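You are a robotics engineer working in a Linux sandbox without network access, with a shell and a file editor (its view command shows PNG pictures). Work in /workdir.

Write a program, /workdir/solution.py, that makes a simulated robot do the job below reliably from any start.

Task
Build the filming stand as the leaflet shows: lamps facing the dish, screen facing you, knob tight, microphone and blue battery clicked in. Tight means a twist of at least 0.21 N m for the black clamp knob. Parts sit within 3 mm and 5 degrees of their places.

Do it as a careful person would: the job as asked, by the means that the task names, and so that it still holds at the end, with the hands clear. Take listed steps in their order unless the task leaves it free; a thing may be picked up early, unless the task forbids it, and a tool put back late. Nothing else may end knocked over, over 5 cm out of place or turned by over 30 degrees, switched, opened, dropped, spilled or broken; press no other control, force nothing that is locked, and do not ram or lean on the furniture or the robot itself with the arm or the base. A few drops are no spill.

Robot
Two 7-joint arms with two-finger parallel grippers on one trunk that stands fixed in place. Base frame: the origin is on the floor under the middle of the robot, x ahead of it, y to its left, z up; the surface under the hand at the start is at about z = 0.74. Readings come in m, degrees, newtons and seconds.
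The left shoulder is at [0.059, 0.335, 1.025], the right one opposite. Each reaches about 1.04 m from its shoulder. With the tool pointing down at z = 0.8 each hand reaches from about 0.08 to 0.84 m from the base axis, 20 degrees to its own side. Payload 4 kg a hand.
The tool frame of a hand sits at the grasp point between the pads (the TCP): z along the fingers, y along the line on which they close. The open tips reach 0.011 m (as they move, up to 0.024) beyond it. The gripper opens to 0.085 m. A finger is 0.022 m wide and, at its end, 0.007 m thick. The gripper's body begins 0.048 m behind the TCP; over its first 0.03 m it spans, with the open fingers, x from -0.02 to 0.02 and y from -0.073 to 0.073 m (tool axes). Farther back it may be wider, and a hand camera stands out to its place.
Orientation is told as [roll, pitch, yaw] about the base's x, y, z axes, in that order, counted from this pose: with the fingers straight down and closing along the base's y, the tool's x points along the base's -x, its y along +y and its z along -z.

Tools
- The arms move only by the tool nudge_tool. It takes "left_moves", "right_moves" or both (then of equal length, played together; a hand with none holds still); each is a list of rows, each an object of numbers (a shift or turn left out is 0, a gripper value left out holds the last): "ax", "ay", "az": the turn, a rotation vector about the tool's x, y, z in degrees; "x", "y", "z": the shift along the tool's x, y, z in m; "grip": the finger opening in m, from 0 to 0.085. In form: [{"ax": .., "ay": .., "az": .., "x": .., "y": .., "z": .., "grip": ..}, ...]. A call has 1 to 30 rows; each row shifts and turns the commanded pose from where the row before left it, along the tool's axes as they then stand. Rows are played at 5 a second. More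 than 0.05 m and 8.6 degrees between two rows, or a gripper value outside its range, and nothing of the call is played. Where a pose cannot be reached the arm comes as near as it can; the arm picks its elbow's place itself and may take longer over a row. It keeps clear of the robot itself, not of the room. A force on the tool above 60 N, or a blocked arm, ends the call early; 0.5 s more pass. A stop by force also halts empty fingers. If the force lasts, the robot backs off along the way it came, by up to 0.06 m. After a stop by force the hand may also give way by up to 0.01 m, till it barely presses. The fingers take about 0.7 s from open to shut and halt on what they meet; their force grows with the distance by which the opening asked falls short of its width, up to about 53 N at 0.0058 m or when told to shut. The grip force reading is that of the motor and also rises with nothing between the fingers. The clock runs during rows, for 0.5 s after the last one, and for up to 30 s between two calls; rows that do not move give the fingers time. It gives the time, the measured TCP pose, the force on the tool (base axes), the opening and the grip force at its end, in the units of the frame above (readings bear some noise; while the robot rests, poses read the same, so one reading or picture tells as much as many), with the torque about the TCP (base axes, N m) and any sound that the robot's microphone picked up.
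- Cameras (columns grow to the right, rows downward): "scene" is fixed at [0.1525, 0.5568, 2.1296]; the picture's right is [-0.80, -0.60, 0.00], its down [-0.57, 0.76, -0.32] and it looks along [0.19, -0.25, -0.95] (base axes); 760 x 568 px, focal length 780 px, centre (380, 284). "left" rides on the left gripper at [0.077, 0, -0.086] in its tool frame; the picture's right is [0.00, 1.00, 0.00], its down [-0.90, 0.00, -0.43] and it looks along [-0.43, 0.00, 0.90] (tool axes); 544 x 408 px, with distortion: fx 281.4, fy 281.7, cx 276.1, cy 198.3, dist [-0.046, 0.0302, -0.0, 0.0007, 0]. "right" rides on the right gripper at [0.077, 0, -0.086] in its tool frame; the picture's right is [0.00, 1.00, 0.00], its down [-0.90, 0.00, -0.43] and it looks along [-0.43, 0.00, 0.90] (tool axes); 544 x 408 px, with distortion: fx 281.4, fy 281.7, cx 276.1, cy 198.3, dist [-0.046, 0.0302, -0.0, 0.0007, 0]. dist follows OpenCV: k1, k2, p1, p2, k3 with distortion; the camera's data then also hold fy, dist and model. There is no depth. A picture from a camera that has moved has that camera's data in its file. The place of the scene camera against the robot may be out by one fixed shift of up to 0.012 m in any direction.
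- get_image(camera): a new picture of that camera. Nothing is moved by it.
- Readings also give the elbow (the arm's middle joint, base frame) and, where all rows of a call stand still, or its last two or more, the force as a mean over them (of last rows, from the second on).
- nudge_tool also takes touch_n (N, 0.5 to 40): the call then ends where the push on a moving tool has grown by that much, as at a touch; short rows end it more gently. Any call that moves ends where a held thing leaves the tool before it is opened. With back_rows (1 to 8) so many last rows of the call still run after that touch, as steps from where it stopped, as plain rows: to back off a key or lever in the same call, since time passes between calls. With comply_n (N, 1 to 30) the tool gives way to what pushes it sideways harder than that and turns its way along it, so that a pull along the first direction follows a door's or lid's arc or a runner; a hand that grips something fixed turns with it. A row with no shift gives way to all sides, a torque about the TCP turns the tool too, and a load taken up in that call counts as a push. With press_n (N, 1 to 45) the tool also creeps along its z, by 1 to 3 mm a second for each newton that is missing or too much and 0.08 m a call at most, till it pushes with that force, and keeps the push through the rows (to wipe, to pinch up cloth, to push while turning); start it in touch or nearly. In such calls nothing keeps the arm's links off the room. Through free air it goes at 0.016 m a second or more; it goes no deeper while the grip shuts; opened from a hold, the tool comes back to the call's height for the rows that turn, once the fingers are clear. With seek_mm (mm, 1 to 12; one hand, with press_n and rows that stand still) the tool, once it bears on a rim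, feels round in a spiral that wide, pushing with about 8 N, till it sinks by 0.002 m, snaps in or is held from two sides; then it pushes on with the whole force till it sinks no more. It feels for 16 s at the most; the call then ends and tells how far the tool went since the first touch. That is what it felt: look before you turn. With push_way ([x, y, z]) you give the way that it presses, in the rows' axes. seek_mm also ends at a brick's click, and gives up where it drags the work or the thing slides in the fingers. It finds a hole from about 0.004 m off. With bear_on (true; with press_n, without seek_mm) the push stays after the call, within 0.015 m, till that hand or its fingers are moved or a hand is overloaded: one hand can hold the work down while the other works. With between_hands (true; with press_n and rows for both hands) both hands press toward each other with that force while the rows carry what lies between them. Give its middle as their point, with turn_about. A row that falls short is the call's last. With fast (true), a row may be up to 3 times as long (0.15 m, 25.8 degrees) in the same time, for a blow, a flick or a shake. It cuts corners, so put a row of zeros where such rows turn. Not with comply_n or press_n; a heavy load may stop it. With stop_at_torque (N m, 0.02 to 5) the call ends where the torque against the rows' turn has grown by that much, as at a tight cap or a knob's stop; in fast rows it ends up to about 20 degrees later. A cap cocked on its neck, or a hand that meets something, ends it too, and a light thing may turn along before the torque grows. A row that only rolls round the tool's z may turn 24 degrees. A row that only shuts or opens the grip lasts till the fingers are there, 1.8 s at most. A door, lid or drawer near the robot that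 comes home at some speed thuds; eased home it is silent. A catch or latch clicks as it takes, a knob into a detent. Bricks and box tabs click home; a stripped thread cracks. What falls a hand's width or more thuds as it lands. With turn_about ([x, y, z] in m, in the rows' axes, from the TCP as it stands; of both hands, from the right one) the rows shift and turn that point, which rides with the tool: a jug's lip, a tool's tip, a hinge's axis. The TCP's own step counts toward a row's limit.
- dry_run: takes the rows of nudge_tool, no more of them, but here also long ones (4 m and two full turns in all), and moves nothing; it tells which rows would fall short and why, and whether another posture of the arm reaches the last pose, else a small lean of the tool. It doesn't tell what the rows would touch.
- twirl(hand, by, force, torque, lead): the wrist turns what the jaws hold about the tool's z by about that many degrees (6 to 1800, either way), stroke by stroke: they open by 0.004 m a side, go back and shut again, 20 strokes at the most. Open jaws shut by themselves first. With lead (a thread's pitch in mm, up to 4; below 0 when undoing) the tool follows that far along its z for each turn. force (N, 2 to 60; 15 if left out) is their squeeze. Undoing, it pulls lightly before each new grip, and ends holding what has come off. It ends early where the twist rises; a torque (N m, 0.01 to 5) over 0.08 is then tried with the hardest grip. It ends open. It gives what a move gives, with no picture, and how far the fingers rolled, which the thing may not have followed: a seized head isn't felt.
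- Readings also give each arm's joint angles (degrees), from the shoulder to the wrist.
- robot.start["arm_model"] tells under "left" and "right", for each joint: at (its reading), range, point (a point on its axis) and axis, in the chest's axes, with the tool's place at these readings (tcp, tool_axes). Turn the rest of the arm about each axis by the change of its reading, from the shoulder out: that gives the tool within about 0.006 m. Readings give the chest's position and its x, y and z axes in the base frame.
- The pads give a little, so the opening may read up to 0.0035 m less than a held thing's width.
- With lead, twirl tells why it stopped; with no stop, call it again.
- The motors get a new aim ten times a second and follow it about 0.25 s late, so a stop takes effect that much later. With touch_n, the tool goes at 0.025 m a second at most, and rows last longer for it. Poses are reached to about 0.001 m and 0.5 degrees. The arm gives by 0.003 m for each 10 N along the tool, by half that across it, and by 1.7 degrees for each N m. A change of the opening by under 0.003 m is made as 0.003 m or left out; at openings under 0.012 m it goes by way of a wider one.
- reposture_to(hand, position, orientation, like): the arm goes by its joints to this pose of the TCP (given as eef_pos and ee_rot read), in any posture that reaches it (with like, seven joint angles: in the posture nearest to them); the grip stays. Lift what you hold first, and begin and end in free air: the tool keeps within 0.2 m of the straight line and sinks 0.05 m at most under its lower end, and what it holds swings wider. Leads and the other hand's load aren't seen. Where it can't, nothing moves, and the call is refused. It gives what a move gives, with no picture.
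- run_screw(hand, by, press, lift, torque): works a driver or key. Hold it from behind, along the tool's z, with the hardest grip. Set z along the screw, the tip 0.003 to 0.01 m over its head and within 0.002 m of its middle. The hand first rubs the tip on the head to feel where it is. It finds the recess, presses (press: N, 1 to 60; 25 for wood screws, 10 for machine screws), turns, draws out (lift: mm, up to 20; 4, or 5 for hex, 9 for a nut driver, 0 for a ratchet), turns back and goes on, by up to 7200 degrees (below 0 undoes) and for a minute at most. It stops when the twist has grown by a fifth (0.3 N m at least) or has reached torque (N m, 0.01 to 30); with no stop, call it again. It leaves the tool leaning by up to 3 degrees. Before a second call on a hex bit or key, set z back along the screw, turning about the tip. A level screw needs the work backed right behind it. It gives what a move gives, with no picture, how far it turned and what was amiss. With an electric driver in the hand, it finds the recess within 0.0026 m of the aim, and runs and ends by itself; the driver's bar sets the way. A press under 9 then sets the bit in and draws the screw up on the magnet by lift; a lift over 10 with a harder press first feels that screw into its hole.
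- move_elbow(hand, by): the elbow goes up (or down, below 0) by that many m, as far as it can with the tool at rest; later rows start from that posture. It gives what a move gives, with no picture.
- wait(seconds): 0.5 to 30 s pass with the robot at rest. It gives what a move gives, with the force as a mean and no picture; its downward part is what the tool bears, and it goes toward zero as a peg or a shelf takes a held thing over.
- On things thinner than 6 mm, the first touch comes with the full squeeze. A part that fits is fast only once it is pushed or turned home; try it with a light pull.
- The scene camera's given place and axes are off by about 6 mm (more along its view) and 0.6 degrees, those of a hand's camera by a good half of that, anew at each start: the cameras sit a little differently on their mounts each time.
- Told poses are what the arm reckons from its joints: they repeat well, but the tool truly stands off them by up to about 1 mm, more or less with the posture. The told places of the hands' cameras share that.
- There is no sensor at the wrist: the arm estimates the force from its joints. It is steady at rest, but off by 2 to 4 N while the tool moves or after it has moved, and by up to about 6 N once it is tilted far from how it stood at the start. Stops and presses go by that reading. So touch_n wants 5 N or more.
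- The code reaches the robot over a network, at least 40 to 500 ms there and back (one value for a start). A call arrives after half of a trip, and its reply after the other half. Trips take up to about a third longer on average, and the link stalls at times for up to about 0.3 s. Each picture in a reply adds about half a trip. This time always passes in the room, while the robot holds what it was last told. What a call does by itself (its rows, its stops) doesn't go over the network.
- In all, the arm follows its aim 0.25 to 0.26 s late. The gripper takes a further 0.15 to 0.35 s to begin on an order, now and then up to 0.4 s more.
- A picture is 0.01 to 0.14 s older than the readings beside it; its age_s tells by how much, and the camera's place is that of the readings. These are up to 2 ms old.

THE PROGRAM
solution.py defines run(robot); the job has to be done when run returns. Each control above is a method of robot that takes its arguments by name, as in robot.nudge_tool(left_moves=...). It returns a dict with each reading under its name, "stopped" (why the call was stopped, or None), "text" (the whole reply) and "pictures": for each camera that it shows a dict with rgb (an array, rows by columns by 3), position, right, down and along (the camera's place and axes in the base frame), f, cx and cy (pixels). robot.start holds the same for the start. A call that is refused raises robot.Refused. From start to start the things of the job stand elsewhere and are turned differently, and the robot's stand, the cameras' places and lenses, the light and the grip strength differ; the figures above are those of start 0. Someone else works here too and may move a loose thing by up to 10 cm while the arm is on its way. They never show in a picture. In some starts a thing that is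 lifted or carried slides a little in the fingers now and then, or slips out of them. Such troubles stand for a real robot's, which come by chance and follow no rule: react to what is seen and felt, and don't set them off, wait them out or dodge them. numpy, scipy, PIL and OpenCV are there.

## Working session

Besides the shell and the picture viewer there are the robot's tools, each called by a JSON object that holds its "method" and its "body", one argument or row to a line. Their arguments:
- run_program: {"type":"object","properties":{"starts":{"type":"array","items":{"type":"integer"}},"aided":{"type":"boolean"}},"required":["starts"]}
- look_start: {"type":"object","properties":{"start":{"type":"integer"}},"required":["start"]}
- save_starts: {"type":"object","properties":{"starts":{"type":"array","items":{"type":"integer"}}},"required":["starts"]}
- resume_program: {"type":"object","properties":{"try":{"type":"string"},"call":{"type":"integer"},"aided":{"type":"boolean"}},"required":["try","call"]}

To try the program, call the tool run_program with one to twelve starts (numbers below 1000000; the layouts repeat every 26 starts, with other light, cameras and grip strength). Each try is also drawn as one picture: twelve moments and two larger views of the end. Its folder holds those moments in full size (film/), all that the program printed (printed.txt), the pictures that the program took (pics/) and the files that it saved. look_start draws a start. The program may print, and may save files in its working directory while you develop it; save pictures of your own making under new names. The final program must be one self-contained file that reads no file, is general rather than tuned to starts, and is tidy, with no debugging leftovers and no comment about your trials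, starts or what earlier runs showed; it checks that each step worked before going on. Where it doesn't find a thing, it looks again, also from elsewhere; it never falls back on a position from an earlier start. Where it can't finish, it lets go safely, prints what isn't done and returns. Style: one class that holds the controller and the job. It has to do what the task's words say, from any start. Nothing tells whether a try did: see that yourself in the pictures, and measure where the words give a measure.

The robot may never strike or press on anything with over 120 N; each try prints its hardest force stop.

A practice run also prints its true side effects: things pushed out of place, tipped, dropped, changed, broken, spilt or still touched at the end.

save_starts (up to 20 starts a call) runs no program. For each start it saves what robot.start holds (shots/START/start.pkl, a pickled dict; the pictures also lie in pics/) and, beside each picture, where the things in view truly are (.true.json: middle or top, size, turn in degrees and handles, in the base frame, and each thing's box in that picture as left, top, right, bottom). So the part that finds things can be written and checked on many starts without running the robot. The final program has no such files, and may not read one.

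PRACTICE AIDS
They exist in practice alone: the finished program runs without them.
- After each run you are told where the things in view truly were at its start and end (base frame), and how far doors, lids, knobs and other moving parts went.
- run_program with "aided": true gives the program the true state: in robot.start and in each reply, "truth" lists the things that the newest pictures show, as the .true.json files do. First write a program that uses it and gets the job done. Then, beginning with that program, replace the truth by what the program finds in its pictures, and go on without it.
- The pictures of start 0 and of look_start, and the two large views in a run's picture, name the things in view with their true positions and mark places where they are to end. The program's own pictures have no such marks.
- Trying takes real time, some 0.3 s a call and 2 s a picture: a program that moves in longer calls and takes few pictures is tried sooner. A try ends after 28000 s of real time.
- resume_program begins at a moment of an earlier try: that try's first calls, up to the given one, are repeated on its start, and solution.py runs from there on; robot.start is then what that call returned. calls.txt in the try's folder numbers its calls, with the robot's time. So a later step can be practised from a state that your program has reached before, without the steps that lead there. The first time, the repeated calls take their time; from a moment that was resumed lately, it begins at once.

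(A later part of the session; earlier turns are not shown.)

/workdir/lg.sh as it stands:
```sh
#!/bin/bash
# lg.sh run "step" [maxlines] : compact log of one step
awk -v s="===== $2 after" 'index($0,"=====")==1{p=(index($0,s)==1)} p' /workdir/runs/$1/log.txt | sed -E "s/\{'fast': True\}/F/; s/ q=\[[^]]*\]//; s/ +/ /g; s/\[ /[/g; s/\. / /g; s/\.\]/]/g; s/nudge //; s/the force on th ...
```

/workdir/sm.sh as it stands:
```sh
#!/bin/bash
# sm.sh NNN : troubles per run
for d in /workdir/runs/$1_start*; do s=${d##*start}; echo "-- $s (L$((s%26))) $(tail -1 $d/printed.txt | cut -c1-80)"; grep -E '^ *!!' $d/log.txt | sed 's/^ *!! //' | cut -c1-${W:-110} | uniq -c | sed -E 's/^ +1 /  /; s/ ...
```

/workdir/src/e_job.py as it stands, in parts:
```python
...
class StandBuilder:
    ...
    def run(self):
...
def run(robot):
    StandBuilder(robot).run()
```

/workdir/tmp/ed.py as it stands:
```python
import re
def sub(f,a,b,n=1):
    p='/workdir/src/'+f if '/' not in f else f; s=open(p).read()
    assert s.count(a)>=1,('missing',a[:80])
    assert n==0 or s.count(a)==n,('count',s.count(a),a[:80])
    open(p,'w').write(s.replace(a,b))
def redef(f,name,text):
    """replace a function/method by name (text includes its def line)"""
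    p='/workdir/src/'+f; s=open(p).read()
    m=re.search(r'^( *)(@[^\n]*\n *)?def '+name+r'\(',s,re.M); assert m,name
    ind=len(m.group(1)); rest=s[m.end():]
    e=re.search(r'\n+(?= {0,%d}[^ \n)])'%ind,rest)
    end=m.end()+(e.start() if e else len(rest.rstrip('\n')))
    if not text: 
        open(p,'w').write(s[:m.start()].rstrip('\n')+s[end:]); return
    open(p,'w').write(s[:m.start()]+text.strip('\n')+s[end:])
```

{"method": "run_program", "body": {
  "starts": [52,54,55,56,61,62,64,65,67,70,73,75]
}}

```text
start 52: the program ran to its end; ended at 300 s after 161 calls; force stops 0; side effects: none; picture: runs/016_start52/film.png
truly, at the start (base frame, m): camera stand base middle [0.539, 0.179, 0.772], turned -85.0 degrees; small tasting dish middle [0.326, 0.38, 0.763], turned 42.0 degrees; white reflector card middle [0.518, 0.565, 0.79], turned -90.0 degrees; blue monitor middle [0.518, 0.41, 0.807], turned -90.0 degrees; white power bank middle [0.468, 0.447, 0.792], turned -9.0 degrees; square column middle [0.598, 0.595, 0.843], turned -90.0 degrees; red boom middle [0.45, 0.584, 0.766], turned -11.0 degrees; small black camera middle [0.302, -0.002, 0.766], turned -9.0 degrees; orange windshield middle [0.494, -0.279, 0.768], turned -95.0 degrees; lamp stalk middle [0.598, 0.51, 0.795], turned -90.0 degrees; grey lamp head middle [0.561, -0.084, 0.775], turned -90.0 degrees; yellow lamp battery middle [0.567, -0.165, 0.77], turned -153.0 degrees; lamp diffuser middle [0.603, -0.034, 0.781], turned -91.0 degrees; lamp stalk middle [0.598, 0.45, 0.795], turned -90.0 degrees; grey lamp head middle [0.419, -0.046, 0.775], turned -97.0 degrees; yellow lamp battery middle [0.455, -0.187, 0.77], turned -116.0 degrees
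truly, at the end (base frame, m): camera stand base middle [0.539, 0.179, 0.772], turned -85.0 degrees; small tasting dish middle [0.326, 0.38, 0.763], turned 42.0 degrees; white reflector card middle [0.518, 0.565, 0.79], turned -90.0 degrees; blue monitor middle [0.518, 0.41, 0.807], turned -90.0 degrees; white power bank middle [0.468, 0.447, 0.792], turned -9.0 degrees; square column middle [0.598, 0.595, 0.843], turned -90.0 degrees; red boom middle [0.45, 0.584, 0.766], turned -11.0 degrees; small black camera middle [0.302, -0.002, 0.766], turned -9.0 degrees; orange windshield middle [0.494, -0.279, 0.768], turned -95.0 degrees; lamp stalk middle [0.598, 0.51, 0.795], turned -90.0 degrees; grey lamp head middle [0.561, -0.084, 0.775], turned -90.0 degrees; yellow lamp battery middle [0.567, -0.165, 0.77], turned -153.0 degrees; lamp diffuser middle [0.603, -0.034, 0.781], turned -91.0 degrees; lamp stalk middle [0.598, 0.45, 0.795], turned -90.0 degrees; grey lamp head middle [0.419, -0.046, 0.775], turned -97.0 degrees; yellow lamp battery middle [0.455, -0.187, 0.77], turned -116.0 degrees
base: there is no way for the right hand
base: there is no way for the right hand
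base: there is no way for the right hand
base: there is no way for the right hand
base: there is no way for the right hand
gave up on the base
Not done: reflector card, dish, monitor, power bank, left stalk, right stalk, left lamp, right lamp, left diff
troubles=8 calls=161 t=300 real=428 cpu=55

start 54: the program ran to its end; ended at 940 s after 479 calls; force stops 0; side effects: none; picture: runs/016_start54/film.png
truly, at the start (base frame, m): camera stand base middle [0.534, 0.136, 0.772], turned -92.0 degrees; small tasting dish middle [0.342, 0.271, 0.76], turned -114.0 degrees; white reflector card middle [0.518, 0.515, 0.79], turned -90.0 degrees; blue monitor middle [0.518, 0.36, 0.807], turned -90.0 degrees; white power bank middle [0.659, 0.484, 0.782], turned 83.0 degrees; square column middle [0.598, 0.545, 0.843], turned -90.0 degrees; red boom middle [0.393, 0.523, 0.766], turned -61.0 degrees; small black camera middle [0.331, -0.105, 0.773], turned -5.0 degrees; orange windshield middle [0.396, -0.091, 0.768], turned 22.0 degrees; lamp stalk middle [0.598, 0.46, 0.795], turned -90.0 degrees; grey lamp head middle [0.432, -0.364, 0.771], turned -34.0 degrees; yellow lamp battery middle [0.355, -0.027, 0.77], turned 117.0 degrees; lamp diffuser middle [0.593, -0.08, 0.781], turned -90.0 degrees; lamp stalk middle [0.598, 0.4, 0.795], turned -90.0 degrees; grey lamp head middle [0.665, -0.221, 0.771], turned 160.0 degrees; yellow lamp battery middle [0.627, -0.125, 0.77], turned 122.0 degrees
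truly, at the end (base frame, m): camera stand base middle [0.534, 0.136, 0.772], turned -92.0 degrees; small tasting dish middle [0.505, 0.137, 0.768], turned -40.0 degrees; white reflector card middle [0.558, 0.136, 0.795], turned -92.0 degrees; blue monitor middle [0.608, 0.212, 0.812], turned -92.0 degrees; white power bank middle [0.603, 0.055, 0.797], turned 88.0 degrees; square column middle [0.566, 0.139, 0.843], turned -86.0 degrees; red boom middle [0.49, 0.134, 0.845], turned -86.0 degrees; small black camera middle [0.331, -0.105, 0.773], turned -5.0 degrees; orange windshield middle [0.396, -0.091, 0.768], turned 22.0 degrees; grey lamp head middle [0.507, 0.234, 0.85], turned -2.0 degrees; yellow lamp battery middle [0.508, 0.239, 0.873], turned -2.0 degrees; lamp diffuser middle [0.507, 0.222, 0.86], turned -2.0 degrees; lamp stalk middle [0.507, 0.237, 0.8], turned -92.0 degrees; grey lamp head middle [0.5, 0.04, 0.85], turned 178.0 degrees; yellow lamp battery middle [0.5, 0.035, 0.873], turned 178.0 degrees; lamp diffuser middle [0.501, 0.053, 0.86], turned -2.0 degrees
solution.py:2530: UserWarning: Gimbal lock detected. Setting third angle to zero since it is not possible to uniquely determine all angles.
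  if hasattr(x, 'second'): return f'plan(cost={x.cost:.1f} {x.hand} {_brief(x.grasp)} second={_brief(x.second)})'
solution.py:2540: UserWarning: Gimbal lock detected. Setting third angle to zero since it is not possible to uniquely determine all angles.
  _log(f'> {name}', *map(_brief, a)); _DEPTH[0] += 1; t = time.process_time()
microphone: the right hand did not get hold of the microphone
microphone: the microphone does not show in its seat
microphone: the microphone does not show in its seat
microphone: the microphone does not show in its seat
microphone: the microphone does not show in its seat
gave up on the microphone
Not done: microphone, camera, windshield, blue battery
troubles=8 calls=479 t=940 real=1101 cpu=69

start 55: the program ran to its end; ended at 2042 s after 981 calls; force stops 0; side effects: none; picture: runs/016_start55/film.png
truly, at the start (base frame, m): camera stand base middle [0.668, 0.08, 0.772], turned -90.0 degrees; small tasting dish middle [0.487, 0.265, 0.763], turned -64.0 degrees; white reflector card middle [0.668, 0.465, 0.79], turned -90.0 degrees; blue monitor middle [0.668, 0.31, 0.807], turned -90.0 degrees; white power bank middle [0.802, 0.561, 0.782], turned -31.0 degrees; square column middle [0.748, 0.495, 0.843], turned -90.0 degrees; red boom middle [0.582, 0.437, 0.766], turned -14.0 degrees; small black camera middle [0.615, -0.449, 0.76], turned 156.0 degrees; orange windshield middle [0.565, -0.455, 0.759], turned -169.0 degrees; lamp stalk middle [0.748, 0.41, 0.795], turned -90.0 degrees; grey lamp head middle [0.552, -0.104, 0.775], turned -128.0 degrees; yellow lamp battery middle [0.783, -0.408, 0.76], turned -58.0 degrees; lamp diffuser middle [0.734, -0.134, 0.781], turned -86.0 degrees; lamp stalk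 middle [0.748, 0.35, 0.795], turned -90.0 degrees; grey lamp head middle [0.449, -0.292, 0.77], turned -118.0 degrees; yellow lamp battery middle [0.487, -0.185, 0.77], turned -149.0 degrees
truly, at the end (base frame, m): camera stand base middle [0.549, 0.075, 0.772], turned -91.0 degrees; small tasting dish middle [0.519, 0.076, 0.768], turned -117.0 degrees; white reflector card middle [0.577, 0.075, 0.795], turned -91.0 degrees; blue monitor middle [0.622, 0.153, 0.812], turned -91.0 degrees; white power bank middle [0.62, -0.004, 0.797], turned -90.0 degrees; square column middle [0.748, 0.495, 0.843], turned -90.0 degrees; red boom middle [0.582, 0.437, 0.766], turned -14.0 degrees; small black camera middle [0.615, -0.449, 0.76], turned 156.0 degrees; orange windshield middle [0.565, -0.455, 0.759], turned -169.0 degrees; lamp stalk middle [0.518, -0.024, 0.8], turned -90.0 degrees; grey lamp head middle [0.552, -0.104, 0.775], turned -128.0 degrees; yellow lamp battery middle [0.783, -0.408, 0.76], turned -58.0 degrees; lamp diffuser middle [0.734, -0.134, 0.781], turned -86.0 degrees; lamp stalk middle [0.52, 0.175, 0.8], turned -1.0 degrees; grey lamp head middle [0.449, -0.292, 0.77], turned -118.0 degrees; yellow lamp battery middle [0.487, -0.185, 0.77], turned -149.0 degrees
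left lamp: the head is nowhere to be seen
left lamp: the head is nowhere to be seen
left lamp: the head is nowhere to be seen
left lamp: the head is nowhere to be seen
left lamp: the head is nowhere to be seen
gave up on the left lamp
Not done: left lamp, right lamp, left diffuser, right diffuser, left lamp battery, right lamp battery, column,
troubles=8 calls=981 t=2042 real=1788 cpu=246

start 56: the program ran to its end; ended at 1480 s after 665 calls; force stops 0; side effects: none; picture: runs/016_start56/film.png
truly, at the start (base frame, m): camera stand base middle [0.472, 0.0, 0.772], turned 2.0 degrees; small tasting dish middle [0.509, 0.181, 0.763], turned -3.0 degrees; white reflector card middle [0.568, 0.365, 0.79], turned -90.0 degrees; blue monitor middle [0.568, 0.21, 0.807], turned -90.0 degrees; white power bank middle [0.648, 0.175, 0.792], turned -90.0 degrees; square column middle [0.648, 0.395, 0.843], turned -90.0 degrees; red boom middle [0.667, 0.486, 0.756], turned -88.0 degrees; small black camera middle [0.613, -0.485, 0.773], turned -93.0 degrees; orange windshield middle [0.434, -0.378, 0.768], turned 104.0 degrees; lamp stalk middle [0.648, 0.31, 0.795], turned -90.0 degrees; grey lamp head middle [0.404, -0.221, 0.775], turned 32.0 degrees; yellow lamp battery middle [0.683, -0.34, 0.77], turned -163.0 degrees; lamp diffuser middle [0.639, -0.245, 0.781], turned -93.0 degrees; lamp stalk middle [0.648, 0.25, 0.795], turned -90.0 degrees; grey lamp head middle [0.451, -0.518, 0.77], turned -11.0 degrees; yellow lamp battery middle [0.407, -0.292, 0.77], turned 119.0 degrees
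truly, at the end (base frame, m): camera stand base middle [0.472, -0.023, 0.772], turned -90.0 degrees; small tasting dish middle [0.441, -0.024, 0.768], turned 7.0 degrees; white reflector card middle [0.499, -0.023, 0.795], turned -90.0 degrees; blue monitor middle [0.543, 0.055, 0.812], turned -90.0 degrees; white power bank middle [0.543, -0.101, 0.798], turned -90.0 degrees; square column middle [0.594, -0.048, 0.78], turned -166.0 degrees; red boom middle [0.576, -0.107, 0.825], turned -166.0 degrees; small black camera middle [0.613, -0.485, 0.773], turned -93.0 degrees; orange windshield middle [0.434, -0.378, 0.768], turned 104.0 degrees; grey lamp head middle [0.442, -0.121, 0.85], turned -177.0 degrees; yellow lamp battery middle [0.442, -0.126, 0.873], turned 3.0 degrees; lamp diffuser middle [0.441, 0.061, 0.86], turned -180.0 degrees; lamp stalk middle [0.443, -0.124, 0.8], turned -90.0 degrees; grey lamp head middle [0.441, 0.073, 0.85], turned 0.0 degrees; yellow lamp battery middle [0.442, 0.078, 0.873], turned -180.0 degrees; lamp diffuser middle [0.441, -0.108, 0.86], turned -177.0 degrees
solution.py:2530: UserWarning: Gimbal lock detected. Setting third angle to zero since it is not possible to uniquely determine all angles.
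  if hasattr(x, 'second'): return f'plan(cost={x.cost:.1f} {x.hand} {_brief(x.grasp)} second={_brief(x.second)})'
solution.py:2540: UserWarning: Gimbal lock detected. Setting third angle to zero since it is not possible to uniquely determine all angles.
  _log(f'> {name}', *map(_brief, a)); _DEPTH[0] += 1; t = time.process_time()
left lamp battery: the yellow battery does not show in its seat
right lamp battery: the yellow battery does not show in its seat
right lamp battery: the yellow battery sits too badly in the hand
boom: the boom slipped out of the left hand
microphone: the microphone does not show in its seat
gave up on the microphone
Not done: microphone, camera, windshield, blue battery
troubles=12 calls=665 t=1480 real=1553 cpu=97

start 61: the program ran to its end; ended at 300 s after 157 calls; force stops 0; side effects: none; picture: runs/016_start61/film.png
truly, at the start (base frame, m): camera stand base middle [0.699, 0.078, 0.772], turned 2.0 degrees; small tasting dish middle [0.512, 0.27, 0.763], turned -174.0 degrees; white reflector card middle [0.71, 0.45, 0.79], turned -95.0 degrees; blue monitor middle [0.697, 0.295, 0.807], turned -95.0 degrees; white power bank middle [0.65, 0.273, 0.792], turned -113.0 degrees; square column middle [0.793, 0.473, 0.843], turned -95.0 degrees; red boom middle [0.534, 0.455, 0.766], turned 151.0 degrees; small black camera middle [0.577, -0.441, 0.76], turned 20.0 degrees; orange windshield middle [0.647, -0.121, 0.768], turned -84.0 degrees; lamp stalk middle [0.785, 0.388, 0.795], turned -95.0 degrees; grey lamp head middle [0.536, -0.105, 0.775], turned -5.0 degrees; yellow lamp battery middle [0.676, -0.05, 0.746], turned -1.0 degrees; lamp diffuser middle [0.784, -0.134, 0.781], turned -91.0 degrees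; lamp stalk middle [0.78, 0.328, 0.795], turned -95.0 degrees; grey lamp head middle [0.62, -0.2, 0.775], turned -114.0 degrees; yellow lamp battery middle [0.564, -0.21, 0.77], turned -50.0 degrees
truly, at the end (base frame, m): camera stand base middle [0.699, 0.078, 0.772], turned 2.0 degrees; small tasting dish middle [0.512, 0.27, 0.763], turned -174.0 degrees; white reflector card middle [0.71, 0.45, 0.79], turned -95.0 degrees; blue monitor middle [0.697, 0.295, 0.807], turned -95.0 degrees; white power bank middle [0.65, 0.273, 0.792], turned -113.0 degrees; square column middle [0.793, 0.473, 0.843], turned -95.0 degrees; red boom middle [0.534, 0.455, 0.766], turned 151.0 degrees; small black camera middle [0.577, -0.441, 0.76], turned 20.0 degrees; orange windshield middle [0.647, -0.121, 0.768], turned -84.0 degrees; lamp stalk middle [0.785, 0.388, 0.795], turned -95.0 degrees; grey lamp head middle [0.536, -0.105, 0.775], turned -5.0 degrees; yellow lamp battery middle [0.676, -0.05, 0.746], turned -1.0 degrees; lamp diffuser middle [0.784, -0.134, 0.781], turned -91.0 degrees; lamp stalk middle [0.78, 0.328, 0.795], turned -95.0 degrees; grey lamp head middle [0.62, -0.2, 0.775], turned -114.0 degrees; yellow lamp battery middle [0.564, -0.21, 0.77], turned -50.0 degrees
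base: there is no way for the right hand
base: there is no way for the right hand
base: there is no way for the right hand
base: there is no way for the right hand
base: there is no way for the right hand
gave up on the base
Not done: reflector card, dish, monitor, power bank, left stalk, right stalk, left lamp, right lamp, left diff
troubles=8 calls=157 t=299 real=427 cpu=55

start 62: the program ran to its end; ended at 36 s after 21 calls; force stops 0; side effects: none; picture: runs/016_start62/film.png
truly, at the start (base frame, m): camera stand base middle [0.505, -0.007, 0.772], turned 171.0 degrees; small tasting dish middle [0.423, 0.19, 0.763], turned -90.0 degrees; white reflector card middle [0.568, 0.365, 0.79], turned -90.0 degrees; blue monitor middle [0.568, 0.21, 0.807], turned -90.0 degrees; white power bank middle [0.498, 0.178, 0.792], turned 0.0 degrees; square column middle [0.648, 0.395, 0.843], turned -90.0 degrees; red boom middle [0.473, 0.323, 0.766], turned -180.0 degrees; small black camera middle [0.43, -0.307, 0.773], turned -147.0 degrees; orange windshield middle [0.622, -0.493, 0.768], turned 72.0 degrees; lamp stalk middle [0.648, 0.31, 0.795], turned -90.0 degrees; grey lamp head middle [0.724, -0.29, 0.771], turned 35.0 degrees; yellow lamp battery middle [0.444, -0.477, 0.77], turned 57.0 degrees; lamp diffuser middle [0.655, -0.243, 0.781], turned -92.0 degrees; lamp stalk middle [0.648, 0.25, 0.795], turned -90.0 degrees; grey lamp head middle [0.552, -0.278, 0.775], turned -19.0 degrees; yellow lamp battery middle [0.468, -0.19, 0.77], turned -17.0 degrees
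truly, at the end (base frame, m): camera stand base middle [0.505, -0.007, 0.772], turned 171.0 degrees; small tasting dish middle [0.423, 0.19, 0.763], turned -90.0 degrees; white reflector card middle [0.568, 0.365, 0.79], turned -90.0 degrees; blue monitor middle [0.568, 0.21, 0.807], turned -90.0 degrees; white power bank middle [0.498, 0.178, 0.792], turned 0.0 degrees; square column middle [0.648, 0.395, 0.843], turned -90.0 degrees; red boom middle [0.473, 0.323, 0.766], turned -180.0 degrees; small black camera middle [0.43, -0.307, 0.773], turned -147.0 degrees; orange windshield middle [0.622, -0.493, 0.768], turned 72.0 degrees; grey lamp head middle [0.724, -0.29, 0.771], turned 35.0 degrees; yellow lamp battery middle [0.444, -0.477, 0.77], turned 57.0 degrees; lamp diffuser middle [0.655, -0.243, 0.781], turned -92.0 degrees; lamp stalk middle [0.648, 0.25, 0.795], turned -90.0 degrees; grey lamp head middle [0.552, -0.278, 0.775], turned -19.0 degrees; yellow lamp battery middle [0.468, -0.19, 0.77], turned -17.0 degrees; lamp diffuser middle [0.652, -0.333, 0.781], turned -92.0 degrees
the trays, the base and the leaflet were not all found
Not done: reflector card, dish, monitor, power bank, left stalk, right stalk, left lamp, right lamp, left diff
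troubles=2 calls=21 t=36 real=40 cpu=7

start 64: the program ran to its end; ended at 314 s after 171 calls; force stops 0; side effects: none; picture: runs/016_start64/film.png
truly, at the start (base frame, m): camera stand base middle [0.55, 0.032, 0.772], turned -88.0 degrees; small tasting dish middle [0.373, 0.168, 0.759], turned 24.0 degrees; white reflector card middle [0.568, 0.415, 0.79], turned -90.0 degrees; blue monitor middle [0.568, 0.26, 0.807], turned -90.0 degrees; white power bank middle [0.473, 0.221, 0.792], turned 86.0 degrees; square column middle [0.648, 0.445, 0.843], turned -90.0 degrees; red boom middle [0.492, 0.359, 0.766], turned -7.0 degrees; small black camera middle [0.492, -0.284, 0.773], turned 124.0 degrees; orange windshield middle [0.575, -0.482, 0.756], turned 16.0 degrees; lamp stalk middle [0.648, 0.36, 0.795], turned -90.0 degrees; grey lamp head middle [0.725, -0.389, 0.758], turned -74.0 degrees; yellow lamp battery middle [0.588, -0.2, 0.77], turned 104.0 degrees; lamp diffuser middle [0.643, -0.18, 0.781], turned -90.0 degrees; lamp stalk middle [0.648, 0.3, 0.795], turned -90.0 degrees; grey lamp head middle [0.355, -0.099, 0.765], turned -116.0 degrees; yellow lamp battery middle [0.397, -0.227, 0.77], turned -38.0 degrees
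truly, at the end (base frame, m): camera stand base middle [0.55, 0.032, 0.772], turned -88.0 degrees; small tasting dish middle [0.373, 0.168, 0.759], turned 24.0 degrees; white reflector card middle [0.568, 0.415, 0.79], turned -90.0 degrees; blue monitor middle [0.568, 0.26, 0.807], turned -90.0 degrees; white power bank middle [0.473, 0.221, 0.792], turned 86.0 degrees; square column middle [0.648, 0.445, 0.843], turned -90.0 degrees; red boom middle [0.492, 0.359, 0.766], turned -7.0 degrees; small black camera middle [0.492, -0.284, 0.773], turned 124.0 degrees; orange windshield middle [0.575, -0.482, 0.756], turned 16.0 degrees; lamp stalk middle [0.648, 0.36, 0.795], turned -90.0 degrees; grey lamp head middle [0.725, -0.389, 0.758], turned -74.0 degrees; yellow lamp battery middle [0.588, -0.2, 0.77], turned 104.0 degrees; lamp diffuser middle [0.643, -0.18, 0.781], turned -90.0 degrees; lamp stalk middle [0.648, 0.3, 0.795], turned -90.0 degrees; grey lamp head middle [0.355, -0.099, 0.765], turned -116.0 degrees; yellow lamp battery middle [0.397, -0.227, 0.77], turned -38.0 degrees
base: there is no way for the right hand
base: there is no way for the right hand
base: there is no way for the right hand
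base: there is no way for the right hand
base: there is no way for the right hand
gave up on the base
Not done: reflector card, dish, monitor, power bank, left stalk, right stalk, left lamp, right lamp, left diff
troubles=8 calls=171 t=314 real=476 cpu=83

start 65: the program ran to its end; ended at 273 s after 150 calls; force stops 0; side effects: none; picture: runs/016_start65/film.png
truly, at the start (base frame, m): camera stand base middle [0.595, 0.062, 0.772], turned 172.0 degrees; small tasting dish middle [0.573, 0.248, 0.763], turned 9.0 degrees; white reflector card middle [0.666, 0.451, 0.79], turned -87.0 degrees; blue monitor middle [0.674, 0.297, 0.807], turned -87.0 degrees; white power bank middle [0.708, 0.336, 0.792], turned 89.0 degrees; square column middle [0.745, 0.485, 0.843], turned -87.0 degrees; red boom middle [0.567, 0.435, 0.766], turned -163.0 degrees; small black camera middle [0.498, -0.387, 0.773], turned -39.0 degrees; orange windshield middle [0.623, -0.257, 0.768], turned 85.0 degrees; lamp stalk middle [0.749, 0.401, 0.795], turned -87.0 degrees; grey lamp head middle [0.526, -0.101, 0.775], turned -18.0 degrees; yellow lamp battery middle [0.482, -0.175, 0.77], turned 49.0 degrees; lamp diffuser middle [0.743, -0.13, 0.781], turned -90.0 degrees; lamp stalk middle [0.752, 0.341, 0.795], turned -87.0 degrees; grey lamp head middle [0.547, -0.298, 0.775], turned 83.0 degrees; yellow lamp battery middle [0.64, -0.38, 0.77], turned -52.0 degrees
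truly, at the end (base frame, m): camera stand base middle [0.595, 0.062, 0.772], turned 172.0 degrees; small tasting dish middle [0.573, 0.248, 0.763], turned 9.0 degrees; white reflector card middle [0.666, 0.451, 0.79], turned -87.0 degrees; blue monitor middle [0.674, 0.297, 0.807], turned -87.0 degrees; white power bank middle [0.708, 0.336, 0.792], turned 89.0 degrees; square column middle [0.745, 0.485, 0.843], turned -87.0 degrees; red boom middle [0.567, 0.435, 0.766], turned -163.0 degrees; small black camera middle [0.498, -0.387, 0.773], turned -39.0 degrees; orange windshield middle [0.623, -0.257, 0.768], turned 85.0 degrees; lamp stalk middle [0.749, 0.401, 0.795], turned -87.0 degrees; grey lamp head middle [0.526, -0.101, 0.775], turned -18.0 degrees; yellow lamp battery middle [0.482, -0.175, 0.77], turned 49.0 degrees; lamp diffuser middle [0.743, -0.13, 0.781], turned -90.0 degrees; lamp stalk middle [0.752, 0.341, 0.795], turned -87.0 degrees; grey lamp head middle [0.547, -0.298, 0.775], turned 83.0 degrees; yellow lamp battery middle [0.64, -0.38, 0.77], turned -52.0 degrees
base: there is no way for the right hand
base: there is no way for the right hand
base: there is no way for the right hand
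base: there is no way for the right hand
base: there is no way for the right hand
gave up on the base
Not done: reflector card, dish, monitor, power bank, left stalk, right stalk, left lamp, right lamp, left diff
troubles=8 calls=150 t=273 real=380 cpu=46

start 67: the program ran to its end; ended at 383 s after 178 calls; force stops 0; side effects: none; picture: runs/016_start67/film.png
truly, at the start (base frame, m): camera stand base middle [0.499, 0.09, 0.772], turned -174.0 degrees; small tasting dish middle [0.475, 0.325, 0.763], turned 16.0 degrees; white reflector card middle [0.572, 0.455, 0.79], turned -91.0 degrees; blue monitor middle [0.571, 0.3, 0.807], turned -91.0 degrees; white power bank middle [0.756, 0.436, 0.75], turned 71.0 degrees; square column middle [0.653, 0.484, 0.843], turned -91.0 degrees; red boom middle [0.494, 0.52, 0.764], turned -170.0 degrees; small black camera middle [0.367, -0.154, 0.773], turned -118.0 degrees; orange windshield middle [0.393, -0.354, 0.768], turned -96.0 degrees; lamp stalk middle [0.652, 0.399, 0.795], turned -91.0 degrees; grey lamp head middle [0.71, -0.244, 0.77], turned 50.0 degrees; yellow lamp battery middle [0.397, -0.408, 0.76], turned 153.0 degrees; lamp diffuser middle [0.636, -0.124, 0.781], turned -92.0 degrees; lamp stalk middle [0.651, 0.339, 0.795], turned -91.0 degrees; grey lamp head middle [0.507, -0.108, 0.775], turned -12.0 degrees; yellow lamp battery middle [0.374, -0.242, 0.77], turned -146.0 degrees
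truly, at the end (base frame, m): camera stand base middle [0.499, 0.09, 0.772], turned -174.0 degrees; small tasting dish middle [0.475, 0.325, 0.763], turned 16.0 degrees; white reflector card middle [0.572, 0.455, 0.79], turned -91.0 degrees; blue monitor middle [0.571, 0.3, 0.807], turned -91.0 degrees; white power bank middle [0.756, 0.436, 0.75], turned 71.0 degrees; square column middle [0.653, 0.484, 0.843], turned -91.0 degrees; red boom middle [0.494, 0.52, 0.764], turned -170.0 degrees; small black camera middle [0.367, -0.154, 0.773], turned -118.0 degrees; orange windshield middle [0.393, -0.354, 0.768], turned -96.0 degrees; lamp stalk middle [0.652, 0.399, 0.795], turned -91.0 degrees; grey lamp head middle [0.71, -0.244, 0.77], turned 50.0 degrees; yellow lamp battery middle [0.397, -0.408, 0.76], turned 153.0 degrees; lamp diffuser middle [0.636, -0.124, 0.781], turned -92.0 degrees; lamp stalk middle [0.651, 0.339, 0.795], turned -91.0 degrees; grey lamp head middle [0.507, -0.108, 0.775], turned -12.0 degrees; yellow lamp battery middle [0.374, -0.242, 0.77], turned -146.0 degrees
base: there is no way for the right hand
base: there is no way for the right hand
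base: there is no way for the right hand
base: there is no way for the right hand
base: there is no way for the right hand
gave up on the base
Not done: reflector card, dish, monitor, power bank, left stalk, right stalk, left lamp, right lamp, left diff
troubles=8 calls=178 t=382 real=471 cpu=55

start 70: the program ran to its end; ended at 400 s after 207 calls; force stops 0; side effects: none; picture: runs/016_start70/film.png
truly, at the start (base frame, m): camera stand base middle [0.618, 0.032, 0.772], turned -92.0 degrees; small tasting dish middle [0.439, 0.187, 0.763], turned 162.0 degrees; white reflector card middle [0.618, 0.415, 0.79], turned -90.0 degrees; blue monitor middle [0.618, 0.26, 0.807], turned -90.0 degrees; white power bank middle [0.808, 0.299, 0.75], turned -95.0 degrees; square column middle [0.698, 0.445, 0.843], turned -90.0 degrees; red boom middle [0.502, 0.462, 0.766], turned 154.0 degrees; small black camera middle [0.585, -0.5, 0.76], turned 157.0 degrees; orange windshield middle [0.443, -0.198, 0.768], turned -165.0 degrees; lamp stalk middle [0.698, 0.36, 0.795], turned -90.0 degrees; grey lamp head middle [0.413, -0.101, 0.771], turned -43.0 degrees; yellow lamp battery middle [0.471, -0.355, 0.77], turned 67.0 degrees; lamp diffuser middle [0.693, -0.18, 0.781], turned -90.0 degrees; lamp stalk middle [0.698, 0.3, 0.795], turned -90.0 degrees; grey lamp head middle [0.772, -0.466, 0.758], turned -112.0 degrees; yellow lamp battery middle [0.45, -0.28, 0.77], turned 98.0 degrees
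truly, at the end (base frame, m): camera stand base middle [0.533, 0.019, 0.772], turned -92.0 degrees; small tasting dish middle [0.439, 0.187, 0.763], turned 162.0 degrees; white reflector card middle [0.561, 0.018, 0.795], turned -92.0 degrees; blue monitor middle [0.618, 0.26, 0.807], turned -90.0 degrees; white power bank middle [0.808, 0.299, 0.75], turned -95.0 degrees; square column middle [0.698, 0.445, 0.843], turned -90.0 degrees; red boom middle [0.502, 0.462, 0.766], turned 154.0 degrees; small black camera middle [0.585, -0.5, 0.76], turned 157.0 degrees; orange windshield middle [0.443, -0.198, 0.768], turned -165.0 degrees; lamp stalk middle [0.698, 0.36, 0.795], turned -90.0 degrees; grey lamp head middle [0.408, -0.103, 0.77], turned -47.0 degrees; yellow lamp battery middle [0.471, -0.355, 0.77], turned 67.0 degrees; lamp diffuser middle [0.693, -0.18, 0.781], turned -90.0 degrees; lamp stalk middle [0.698, 0.3, 0.795], turned -90.0 degrees; grey lamp head middle [0.772, -0.466, 0.758], turned -112.0 degrees; yellow lamp battery middle [0.45, -0.28, 0.77], turned 98.0 degrees
base: there is no way for the right hand
reflector card: there is no way to push on the card
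reflector card: there is no way to push on the card
reflector card: there is no way to push on the card
reflector card: there is no way to push on the card
gave up on the reflector card
Not done: reflector card, dish, monitor, power bank, left stalk, right stalk, left lamp, right lamp, left diff
troubles=9 calls=207 t=399 real=541 cpu=68

start 73: the program ran to its end; ended at 1670 s after 940 calls; force stops 0; side effects: none; picture: runs/016_start73/film.png
truly, at the start (base frame, m): camera stand base middle [0.512, 0.024, 0.772], turned -92.0 degrees; small tasting dish middle [0.386, 0.232, 0.763], turned -171.0 degrees; white reflector card middle [0.568, 0.415, 0.79], turned -90.0 degrees; blue monitor middle [0.568, 0.26, 0.807], turned -90.0 degrees; white power bank middle [0.754, 0.29, 0.75], turned -127.0 degrees; square column middle [0.648, 0.445, 0.843], turned -90.0 degrees; red boom middle [0.473, 0.373, 0.766], turned -180.0 degrees; small black camera middle [0.541, -0.234, 0.774], turned -59.0 degrees; orange windshield middle [0.671, -0.482, 0.755], turned -12.0 degrees; lamp stalk middle [0.648, 0.36, 0.795], turned -90.0 degrees; grey lamp head middle [0.406, -0.155, 0.775], turned -33.0 degrees; yellow lamp battery middle [0.734, -0.214, 0.746], turned 118.0 degrees; lamp diffuser middle [0.643, -0.18, 0.781], turned -90.0 degrees; lamp stalk middle [0.648, 0.3, 0.795], turned -90.0 degrees; grey lamp head middle [0.585, -0.462, 0.771], turned -144.0 degrees; yellow lamp battery middle [0.424, -0.276, 0.77], turned -43.0 degrees
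truly, at the end (base frame, m): camera stand base middle [0.512, 0.024, 0.772], turned -92.0 degrees; small tasting dish middle [0.483, 0.025, 0.768], turned 130.0 degrees; white reflector card middle [0.538, 0.023, 0.795], turned -92.0 degrees; blue monitor middle [0.588, 0.099, 0.812], turned -92.0 degrees; white power bank middle [0.581, -0.057, 0.797], turned 88.0 degrees; square column middle [0.582, 0.021, 0.848], turned -92.0 degrees; red boom middle [0.548, 0.023, 0.917], turned -93.0 degrees; small black camera middle [0.541, -0.234, 0.774], turned -59.0 degrees; orange windshield middle [0.671, -0.482, 0.755], turned -12.0 degrees; lamp stalk middle [0.478, -0.074, 0.8], turned -92.0 degrees; grey lamp head middle [0.486, 0.122, 0.85], turned -3.0 degrees; yellow lamp battery middle [0.478, -0.076, 0.873], turned 178.0 degrees; lamp diffuser middle [0.479, -0.059, 0.86], turned -2.0 degrees; lamp stalk middle [0.486, 0.125, 0.8], turned -92.0 degrees; grey lamp head middle [0.478, -0.071, 0.85], turned 178.0 degrees; yellow lamp battery middle [0.486, 0.127, 0.873], turned -3.0 degrees
solution.py:2530: UserWarning: Gimbal lock detected. Setting third angle to zero since it is not possible to uniquely determine all angles.
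  if hasattr(x, 'second'): return f'plan(cost={x.cost:.1f} {x.hand} {_brief(x.grasp)} second={_brief(x.second)})'
solution.py:2540: UserWarning: Gimbal lock detected. Setting third angle to zero since it is not possible to uniquely determine all angles.
  _log(f'> {name}', *map(_brief, a)); _DEPTH[0] += 1; t = time.process_time()
microphone: the right hand was stopped: stopped in row 2 (right hand): the held thing left the tool; the comma
microphone: the microphone is nowhere to be seen
microphone: the microphone is nowhere to be seen
microphone: the microphone is nowhere to be seen
microphone: the microphone is nowhere to be seen
gave up on the microphone
Not done: microphone, camera, windshield, blue battery
troubles=8 calls=940 t=1670 real=1729 cpu=187

start 75: the program ran to its end; ended at 406 s after 204 calls; force stops 0; side effects: none; picture: runs/016_start75/film.png
truly, at the start (base frame, m): camera stand base middle [0.668, -0.02, 0.772], turned -90.0 degrees; small tasting dish middle [0.5, 0.138, 0.763], turned 98.0 degrees; white reflector card middle [0.664, 0.361, 0.79], turned -92.0 degrees; blue monitor middle [0.658, 0.207, 0.807], turned -92.0 degrees; white power bank middle [0.837, 0.36, 0.755], turned -48.0 degrees; square column middle [0.745, 0.389, 0.843], turned -92.0 degrees; red boom middle [0.567, 0.322, 0.766], turned 178.0 degrees; small black camera middle [0.867, -0.311, 0.76], turned 90.0 degrees; orange windshield middle [0.461, -0.15, 0.758], turned 127.0 degrees; lamp stalk middle [0.742, 0.304, 0.795], turned -92.0 degrees; grey lamp head middle [0.532, -0.186, 0.775], turned 28.0 degrees; yellow lamp battery middle [0.628, -0.209, 0.77], turned 180.0 degrees; lamp diffuser middle [0.745, -0.224, 0.781],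 turned -90.0 degrees; lamp stalk middle [0.739, 0.244, 0.795], turned -92.0 degrees; grey lamp head middle [0.456, -0.41, 0.771], turned -170.0 degrees; yellow lamp battery middle [0.476, -0.524, 0.755], turned 159.0 degrees
truly, at the end (base frame, m): camera stand base middle [0.589, -0.026, 0.772], turned -90.0 degrees; small tasting dish middle [0.5, 0.138, 0.763], turned 98.0 degrees; white reflector card middle [0.664, 0.361, 0.79], turned -92.0 degrees; blue monitor middle [0.658, 0.207, 0.807], turned -92.0 degrees; white power bank middle [0.837, 0.36, 0.755], turned -48.0 degrees; square column middle [0.745, 0.389, 0.843], turned -92.0 degrees; red boom middle [0.567, 0.322, 0.766], turned 178.0 degrees; small black camera middle [0.867, -0.311, 0.76], turned 90.0 degrees; orange windshield middle [0.461, -0.15, 0.758], turned 127.0 degrees; lamp stalk middle [0.742, 0.304, 0.795], turned -92.0 degrees; grey lamp head middle [0.532, -0.186, 0.775], turned 28.0 degrees; yellow lamp battery middle [0.628, -0.209, 0.77], turned 180.0 degrees; lamp diffuser middle [0.745, -0.224, 0.781], turned -90.0 degrees; lamp stalk middle [0.739, 0.244, 0.795], turned -92.0 degrees; grey lamp head middle [0.456, -0.41, 0.771], turned -170.0 degrees; yellow lamp battery middle [0.476, -0.524, 0.755], turned 159.0 degrees
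base: there is no way for the right hand
base: there is no way for the right hand
base: there is no way for the right hand
base: there is no way for the right hand
base: there is no way for the right hand
gave up on the base
Not done: reflector card, dish, monitor, power bank, left stalk, right stalk, left lamp, right lamp, left diff
troubles=8 calls=204 t=406 real=512 cpu=62
```

```bash
cd /workdir
W=175 ./lg.sh 016_start54 microphone 62 | grep -v see_stand_base
```

```text
===== microphone after call 347 real=918
> plan_transfer microphone@[538.2 -104.8 759 ][90 -60 -179]
 > plan_passing microphone@[538.2 -104.8 759 ][90 -60 -179]  [24] [48]   .
 < plan_passing cpu=0.6 plan(cost=8.8 right grasp([24.3 0 21.5][0 -90 0] w=18 c=2.7) second=grasp([0 0 67.6][-180 0 -90] w=18 c=0.8))
< plan_transfer cpu=1.5 plan(cost=8.8 right grasp([24.3 0 21.5][0 -90 0] w=18 c=2.7) second=grasp([0 0 67.6][-180 0 -90] w=18 c=0.8))
#348 l n=11 F p=[408.2 657.6 1071.3] r=[0 0 90] F=[0.7 1.3 1 ] w=85.1 
> reach_round right microphone@[538.2 -104.8 759 ][-90 -75 1] grasp([24.3 0 21.5][0 -90 0] w=18 c=2.7)
 #349 r n=9 F p=[543.3 -82.7 812.7] r=[-15 0 -89] F=[0.6 -1.7 0.1] w=84.8 
 ~ 0350_132_reach_round_microphone d=[0.1 0.1 0.3][0.1 0 0 ] due=295 e=0.69 c=0.80
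 #351 r n=3 p=[544.3 -82.9 812.7] r=[-15 0 -89] F=[-1.4 0.4 0.3] w=40.3 
 #352 r n=8 {t8} p=[544.3 -82.7 782.5] r=[-15 0 -89] F=[0.8 -1.8 1.4] w=40.3 
#353 r n=2 p=[548 -82.4 790.3] r=[-14 0 -89] F=[0.8 -1.6 11.7] w=0.0 
#354 r n=2 p=[548.1 -82.4 790.7] r=[-14 0 -89] F=[-1 0.9 0.8] w=34.0 
!! microphone: the right hand did not get hold of the microphone
> free_hand left
> free_hand right
 #355 r n=3 p=[545.5 -82.7 812.8] r=[-15 0 -89] F=[0.9 -1.4 0.1] w=34.0 
> find_again microphone@[538.2 -104.6 759.1][-90 -75 1.2]
 #356 r n=2 p=[544.6 -82.6 812.6] r=[-15 0 -89] F=[0.8 0.7 0.9] w=85.1 
 #357 r n=5 F p=[547.8 -55.9 956.8] r=[0 -10 -120] F=[-1.2 0.6 0.2] w=85.1 
 #359 r n=4 F p=[446.3 -57.3 935 ] r=[25 5 -120] F=[0.9 -1 0.9] w=85.1 
 #361 r n=4 F p=[474 -143.7 934.9] r=[12 20 -105] F=[-1.3 0.6 0.2] w=85.1 
 #363 r n=4 F p=[504.1 -201.5 910.1] r=[0 35 -105] F=[-2.2 0.7 1.5] w=85.1 
 > find_in microphone@[538.2 -104.6 759.1][-90 -75 1.2] [4] [0.34 0.28] [0.74 0.12]
 < find_in cpu=0.6 found([538.1 -104.6 759 ][-175.7 -90 86.7] due=649 e=0.69 c=0.88 lead=0.53)
> plan_transfer microphone@[538.1 -104.6 759 ][-175.7 -90 86.7]
 > plan_passing microphone@[538.1 -104.6 759 ][-175.7 -90 86.7]  [24] [48]   .
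 < plan_passing cpu=0.6 plan(cost=8.8 right grasp([-24.3 0 21.5][180 -90 0] w=18 c=2.7) second=grasp([0 0 67.6][-180 0 -90] w=18 c=0.8))
< plan_transfer cpu=1.3 plan(cost=8.8 right grasp([-24.3 0 21.5][180 -90 0] w=18 c=2.7) second=grasp([0 0 67.6][-180 0 -90] w=18 c=0.8))
> reach_round right microphone@[538.1 -104.6 759 ][90 75 -179.1] grasp([-24.3 0 21.5][180 -90 0] w=18 c=2.7)
 #365 r n=5 F p=[543.7 -82.4 812.8] r=[-15 0 -89] F=[0.2 -1 0.2] w=85.1 
 ~ 0366_133_reach_round_microphone d=[0 0.1 0.2][0.4 0.1 0 ] due=295 e=0.72 c=0.79
 #367 r n=3 p=[544.8 -82.5 812.3] r=[-15 0 -89] F=[0.4 0.3 0.2] w=40.3 
 #368 r n=8 {t8} p=[543.6 -82.9 782.2] r=[-15 0 -89] F=[-1.1 -2.4 0.6] w=40.3 
#369 r n=2 p=[543.6 -83 782.5] r=[-15 0 -89] F=[-1.5 -2.4 0.9] w=17.2 
#370 r n=4 p=[544 -83.1 813.2] r=[-15 0 -89] F=[-1 0.5 -1 ] w=17.2 
> pass_over right plan(cost=8.8 right grasp([-24.3 0 21.5][180 -90 0] w=18 c=2.7) second=grasp([0 0 67.6][-180 0 -90] w=18 c=0.8))
 #371 r n=9 p=[559.2 -143.2 911.4] r=[11 44 -80] F=[0.2 -1 0.3] w=17.2 
 ~ 0372_134_see_held_microphone d=[0.1 0.1 0.7][0.1 0.4 0 ] due=287 e=0.75 c=0.91
 #373 l n=15 F p=[544.9 -50.3 967.4] r=[45 8 -178] F=[0.1 0.4 2.3] w=85.1 
 ~ 0374_135_pass_over_microphone d=[0.2 0.1 0.1][0.2 0.4 0 ] due=171 e=0.82 c=0.62
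 #375 l n=3 p=[548 -49.4 968.1] r=[46 8 -178] F=[0.3 0.1 1.9] w=32.3 
 #376 l n=16 {t8} p=[555.4 -93.6 925.6] r=[46 8 -178] F=[-2.2 1.2 1.7] w=32.3 
 #377 l n=2 p=[555.5 -93.3 925.5] r=[46 8 -178] F=[-2.6 1 1.5] w=18.2 
 #378 r n=2 p=[559.2 -143.4 911.4] r=[11 44 -80] F=[0.5 -1.5 0.3] w=31.7 
 #379 r n=7 p=[555.5 -185.3 954.1] r=[11 43 -80] F=[-1 -1.6 0 ] w=31.7 
 #380 r n=7 F p=[409.6 -401.9 1069.3] r=[0 0 -90] F=[0.5 -1 0.3] w=31.7 
> insert left microphone [650 131.4 919.8][0.3 0.1 -77.8]
 #381 l n=26 p=[664.2 134 1016 ] r=[0 0 12] F=[0 1.1 1.6] w=18.2 
 ~ 0382_136_see_held_microphone d=[0.1 0.1 0 ][0.2 0.1 0 ] due=269 e=0.70 c=0.69
 ~ 0382_138_see_stand_boom d=[0.1 0.4 0.1][0.8 0.3 0.1] due=443 e=0.82 c=0.92
 #383 l n=2 p=[651 132.3 1015.8] r=[0 1 12] F=[0.3 0.1 2.2] w=18.2 
 #384 l n=3 {t8} p=[650.8 131.9 1004.4] r=[0 1 12] F=[0.8 0.1 1.7] w=18.2 
 ~ 0385_139_see_held_microphone d=[0.1 0.4 0.2][0.3 0.1 0 ] due=270 e=0.69 c=0.67
 ~ 0385_141_see_stand_boom d=[0.2 0.1 0 ][0 0.4 0.2] due=626 e=0.71 c=0.88
 #386 l n=2 p=[650.7 131.7 1002 ] r=[0 1 12] F=[0.5 0 2.4] w=18.2 
 > press_in left microphone [650.5 132.1 984.9][-179.5 0.5 -167.8] [0.01 0.01 1 ] 0.0000
 #387 l n=5 {t6} p=[651.6 131.9 987.6] r=[0 0 12] F=[0.5 0.6 3.2] w=18.2 STOP stopped in row 5 (left hand): touch; the commanded pose now lies on the row's line, as far along 
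 #388 l n=2 {t10} p=[651.4 131.5 987.4] r=[0 0 12] F=[0.5 0.7 7.9] w=18.2 
 < press_in cpu=0.0 0.0025
```

```bash
cd /workdir && W=215 ./lg.sh 016_start54 microphone 82 | tail -19 | grep -v see_stand_base; echo; grep -E 'press_n|!!' runs/016_start73/log.txt | sed -E "s/ q=\[[^]]*\]//; s/'push_way[^}]*//; s/ +/ /g" | cut -c1-220| head -8;  grep -E 'press_n|!!' runs/016_start56/log.txt | sed -E "s/ q=\[[^]]*\]//; s/'push_way[^}]*//; s/ +/ /g" | cut -c1-200| head -14
```

```text
 #390 l n=8 {'press_n': 32, 'push_way': [0.02, 0.0, 1.0]} p=[652.3 131 985.2] r=[-1 -1 12] F=[-2 3.3 31.7] w=18.2 heard: snap
 #391 l n=8 {'press_n': 45, 'push_way': [0.03, 0.0, 1.0]} p=[653.1 131.2 981.3] r=[-1 -1 12] F=[-3.8 4.2 44.5] w=18.2 
#392 l n=2 p=[652.3 130.8 981.6] r=[0 -1 12] F=[0.2 0.9 2 ] w=40.3 
#393 l n=3 p=[650.8 131.3 987.6] r=[0 1 12] F=[0.5 0.9 1.7] w=40.3 
> see_seated left microphone@[654.4 130.6 915 ][1.2 0.7 -77.8] microphone
 #394 l n=2 p=[650.7 131.4 986.8] r=[0 1 12] F=[0.2 0.4 1.7] w=85.1 
 ~ 0395_143_see_stand_boom d=[0.6 0.7 0.1][0 0 0.6] due=642 e=0.69 c=0.82
 ~ 0395_144_seated_microphone d=[0 0.2 0.4][0.6 0.4 0.1] due=258 e=0.72 c=0.79
< see_seated cpu=0.2 0.0004
> push_home microphone@[649 131.6 919 ][0.1 0.3 -92.1] microphone
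 #396 l n=2 p=[650.8 131.6 987.3] r=[0 1 12] F=[0.2 0.7 1.3] w=17.5 
 #397 l n=6 F p=[649.3 132.7 1038.5] r=[0 -1 28] F=[0.8 3.2 12 ] w=17.5 
 #398 l n=3 p=[653.6 133.2 1033.6] r=[-1 -2 28] F=[6.3 4.9 36.6] w=18.2 
 #399 l n=10 {t12} p=[654.3 134.1 1033.2] r=[-1 -2 28] F=[0.8 1.6 0.3] w=17.5 STOP stopped in row 5 (left hand): touch; the commanded pose now lies on the row's line, as far along as th 
 #400 l n=8 {'press_n': 20, 'push_way': [0.03, 0.02, 1.0]} p=[656.2 135.1 1032.3] r=[-1 -2 28] F=[2.5 2.9 16.8] w=17.5 
 #401 l n=8 {'press_n': 32, 'push_way': [0.04, 0.02, 1.0]} p=[657.9 135.9 1031.7] r=[-2 -3 29] F=[5.4 1.5 28.9] w=17.5 
 #402 l n=8 {'press_n': 45, 'push_way': [0.06, 0.03, 1.0]} p=[660 135.2 1030.7] r=[-2 -4 29] F=[7 1.9 41 ] w=18.2 
 #403 l n=5 p=[656.3 134.1 1041 ] r=[-1 -2 28] F=[1.2 1.5 0.7] w=17.5 

 #81 t=158 nudge l n=1 {'press_n': 10, 'seek_mm': 3, } p=[540. 12.6 828.9] r=[ 2. 1. 88.] F=[-3.7 8.1 11. ] w=4.2 g=40 the left tool went since the first touch: [0.0021, 0.0001, -0.0002]
 #381 t=812 nudge r n=8 {'press_n': 20, } p=[613.2 20.9 965.7] r=[ -0. 46. 178.] F=[-0.6 -1.6 19.4] w=17.5 g=44 heard: snap
 #382 t=814 nudge r n=8 {'press_n': 32, } p=[613.7 21.2 965.2] r=[ -1. 46. 177.] F=[-2.1 -3.7 31.7] w=17.5 g=43 
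 #383 t=816 nudge r n=8 {'press_n': 45, } p=[614.6 21.2 956.8] r=[ -1. 47. 178.] F=[-2.3 -4.3 41.4] w=17.5 g=44 
!! microphone: the right hand was stopped: stopped in row 2 (right hand): the held thing left the tool; the commanded pose is now the measured one
!! microphone: the microphone is nowhere to be seen
!! microphone: the microphone is nowhere to be seen
!! microphone: the microphone is nowhere to be seen
 #175 t=352 nudge l n=1 {'press_n': 10, 'seek_mm': 3, } p=[543.5 -99.6 832. ] r=[-1. 0. 90.] F=[-0.3 0.7 -1. ] w=20.0 g=55 STOP stopped in row 1 (left hand): it sank and bears again, or is held from t
 #193 t=400 nudge l n=1 {'press_n': 10, 'seek_mm': 3, } p=[439.7 76.8 838.5] r=[-1. 1. 92.] F=[ 6.4 -1.7 7.8] w=14.1 g=54 the left tool went since the first touch: [-0.0019, 0.0009, 0.0001]
!! left lamp battery: the yellow battery does not show in its seat
!! right lamp battery: the yellow battery does not show in its seat
!! right lamp battery: the yellow battery sits too badly in the hand
 #465 t=928 nudge l n=1 {'press_n': 10, 'seek_mm': 3, } p=[542.3 -25.3 917. ] r=[ 0. -0. 90.] F=[-0.6 0. -0.2] w=20.0 g=55 STOP stopped in row 1 (left hand): it sank and bears again, or is held from t
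!! boom: the boom slipped out of the left hand
 #551 t=1272 nudge l n=8 {'press_n': 20, } p=[590.6 -21.4 982.9] r=[ 0. -16. -91.] F=[-0.2 2.7 19.5] w=17.6 g=55 heard: snap
 #552 t=1275 nudge l n=8 {'press_n': 32, } p=[591.1 -21.8 982.6] r=[ 1. -16. -91.] F=[-1.5 4.1 31.4] w=17.6 g=55 
 #553 t=1277 nudge l n=8 {'press_n': 45, } p=[591.6 -22. 981.6] r=[ 1. -17. -91.] F=[-3.7 6.2 44.9] w=17.9 g=54 
 #562 t=1293 nudge l n=8 {'press_n': 20, } p=[ 595.3 -26. 1033.5] r=[ 1. -14. -60.] F=[ 0.5 -0.2 16.7] w=17.6 g=55 
 #563 t=1295 nudge l n=8 {'press_n': 32, } p=[ 597.6 -25.8 1032.7] r=[ 1. -15. -60.] F=[ 2.7 0.6 28.8] w=17.9 g=54 
 #564 t=1298 nudge l n=8 {'press_n': 45, } p=[ 599.6 -26.5 1032.4] r=[ 1. -16. -60.] F=[-2.3 0.7 0. ] w=17.6 g=54 STOP stopped in row 8 (left hand): the arm was blocked; the commanded pose is now the 
!! microphone: the microphone does not show in its seat
```

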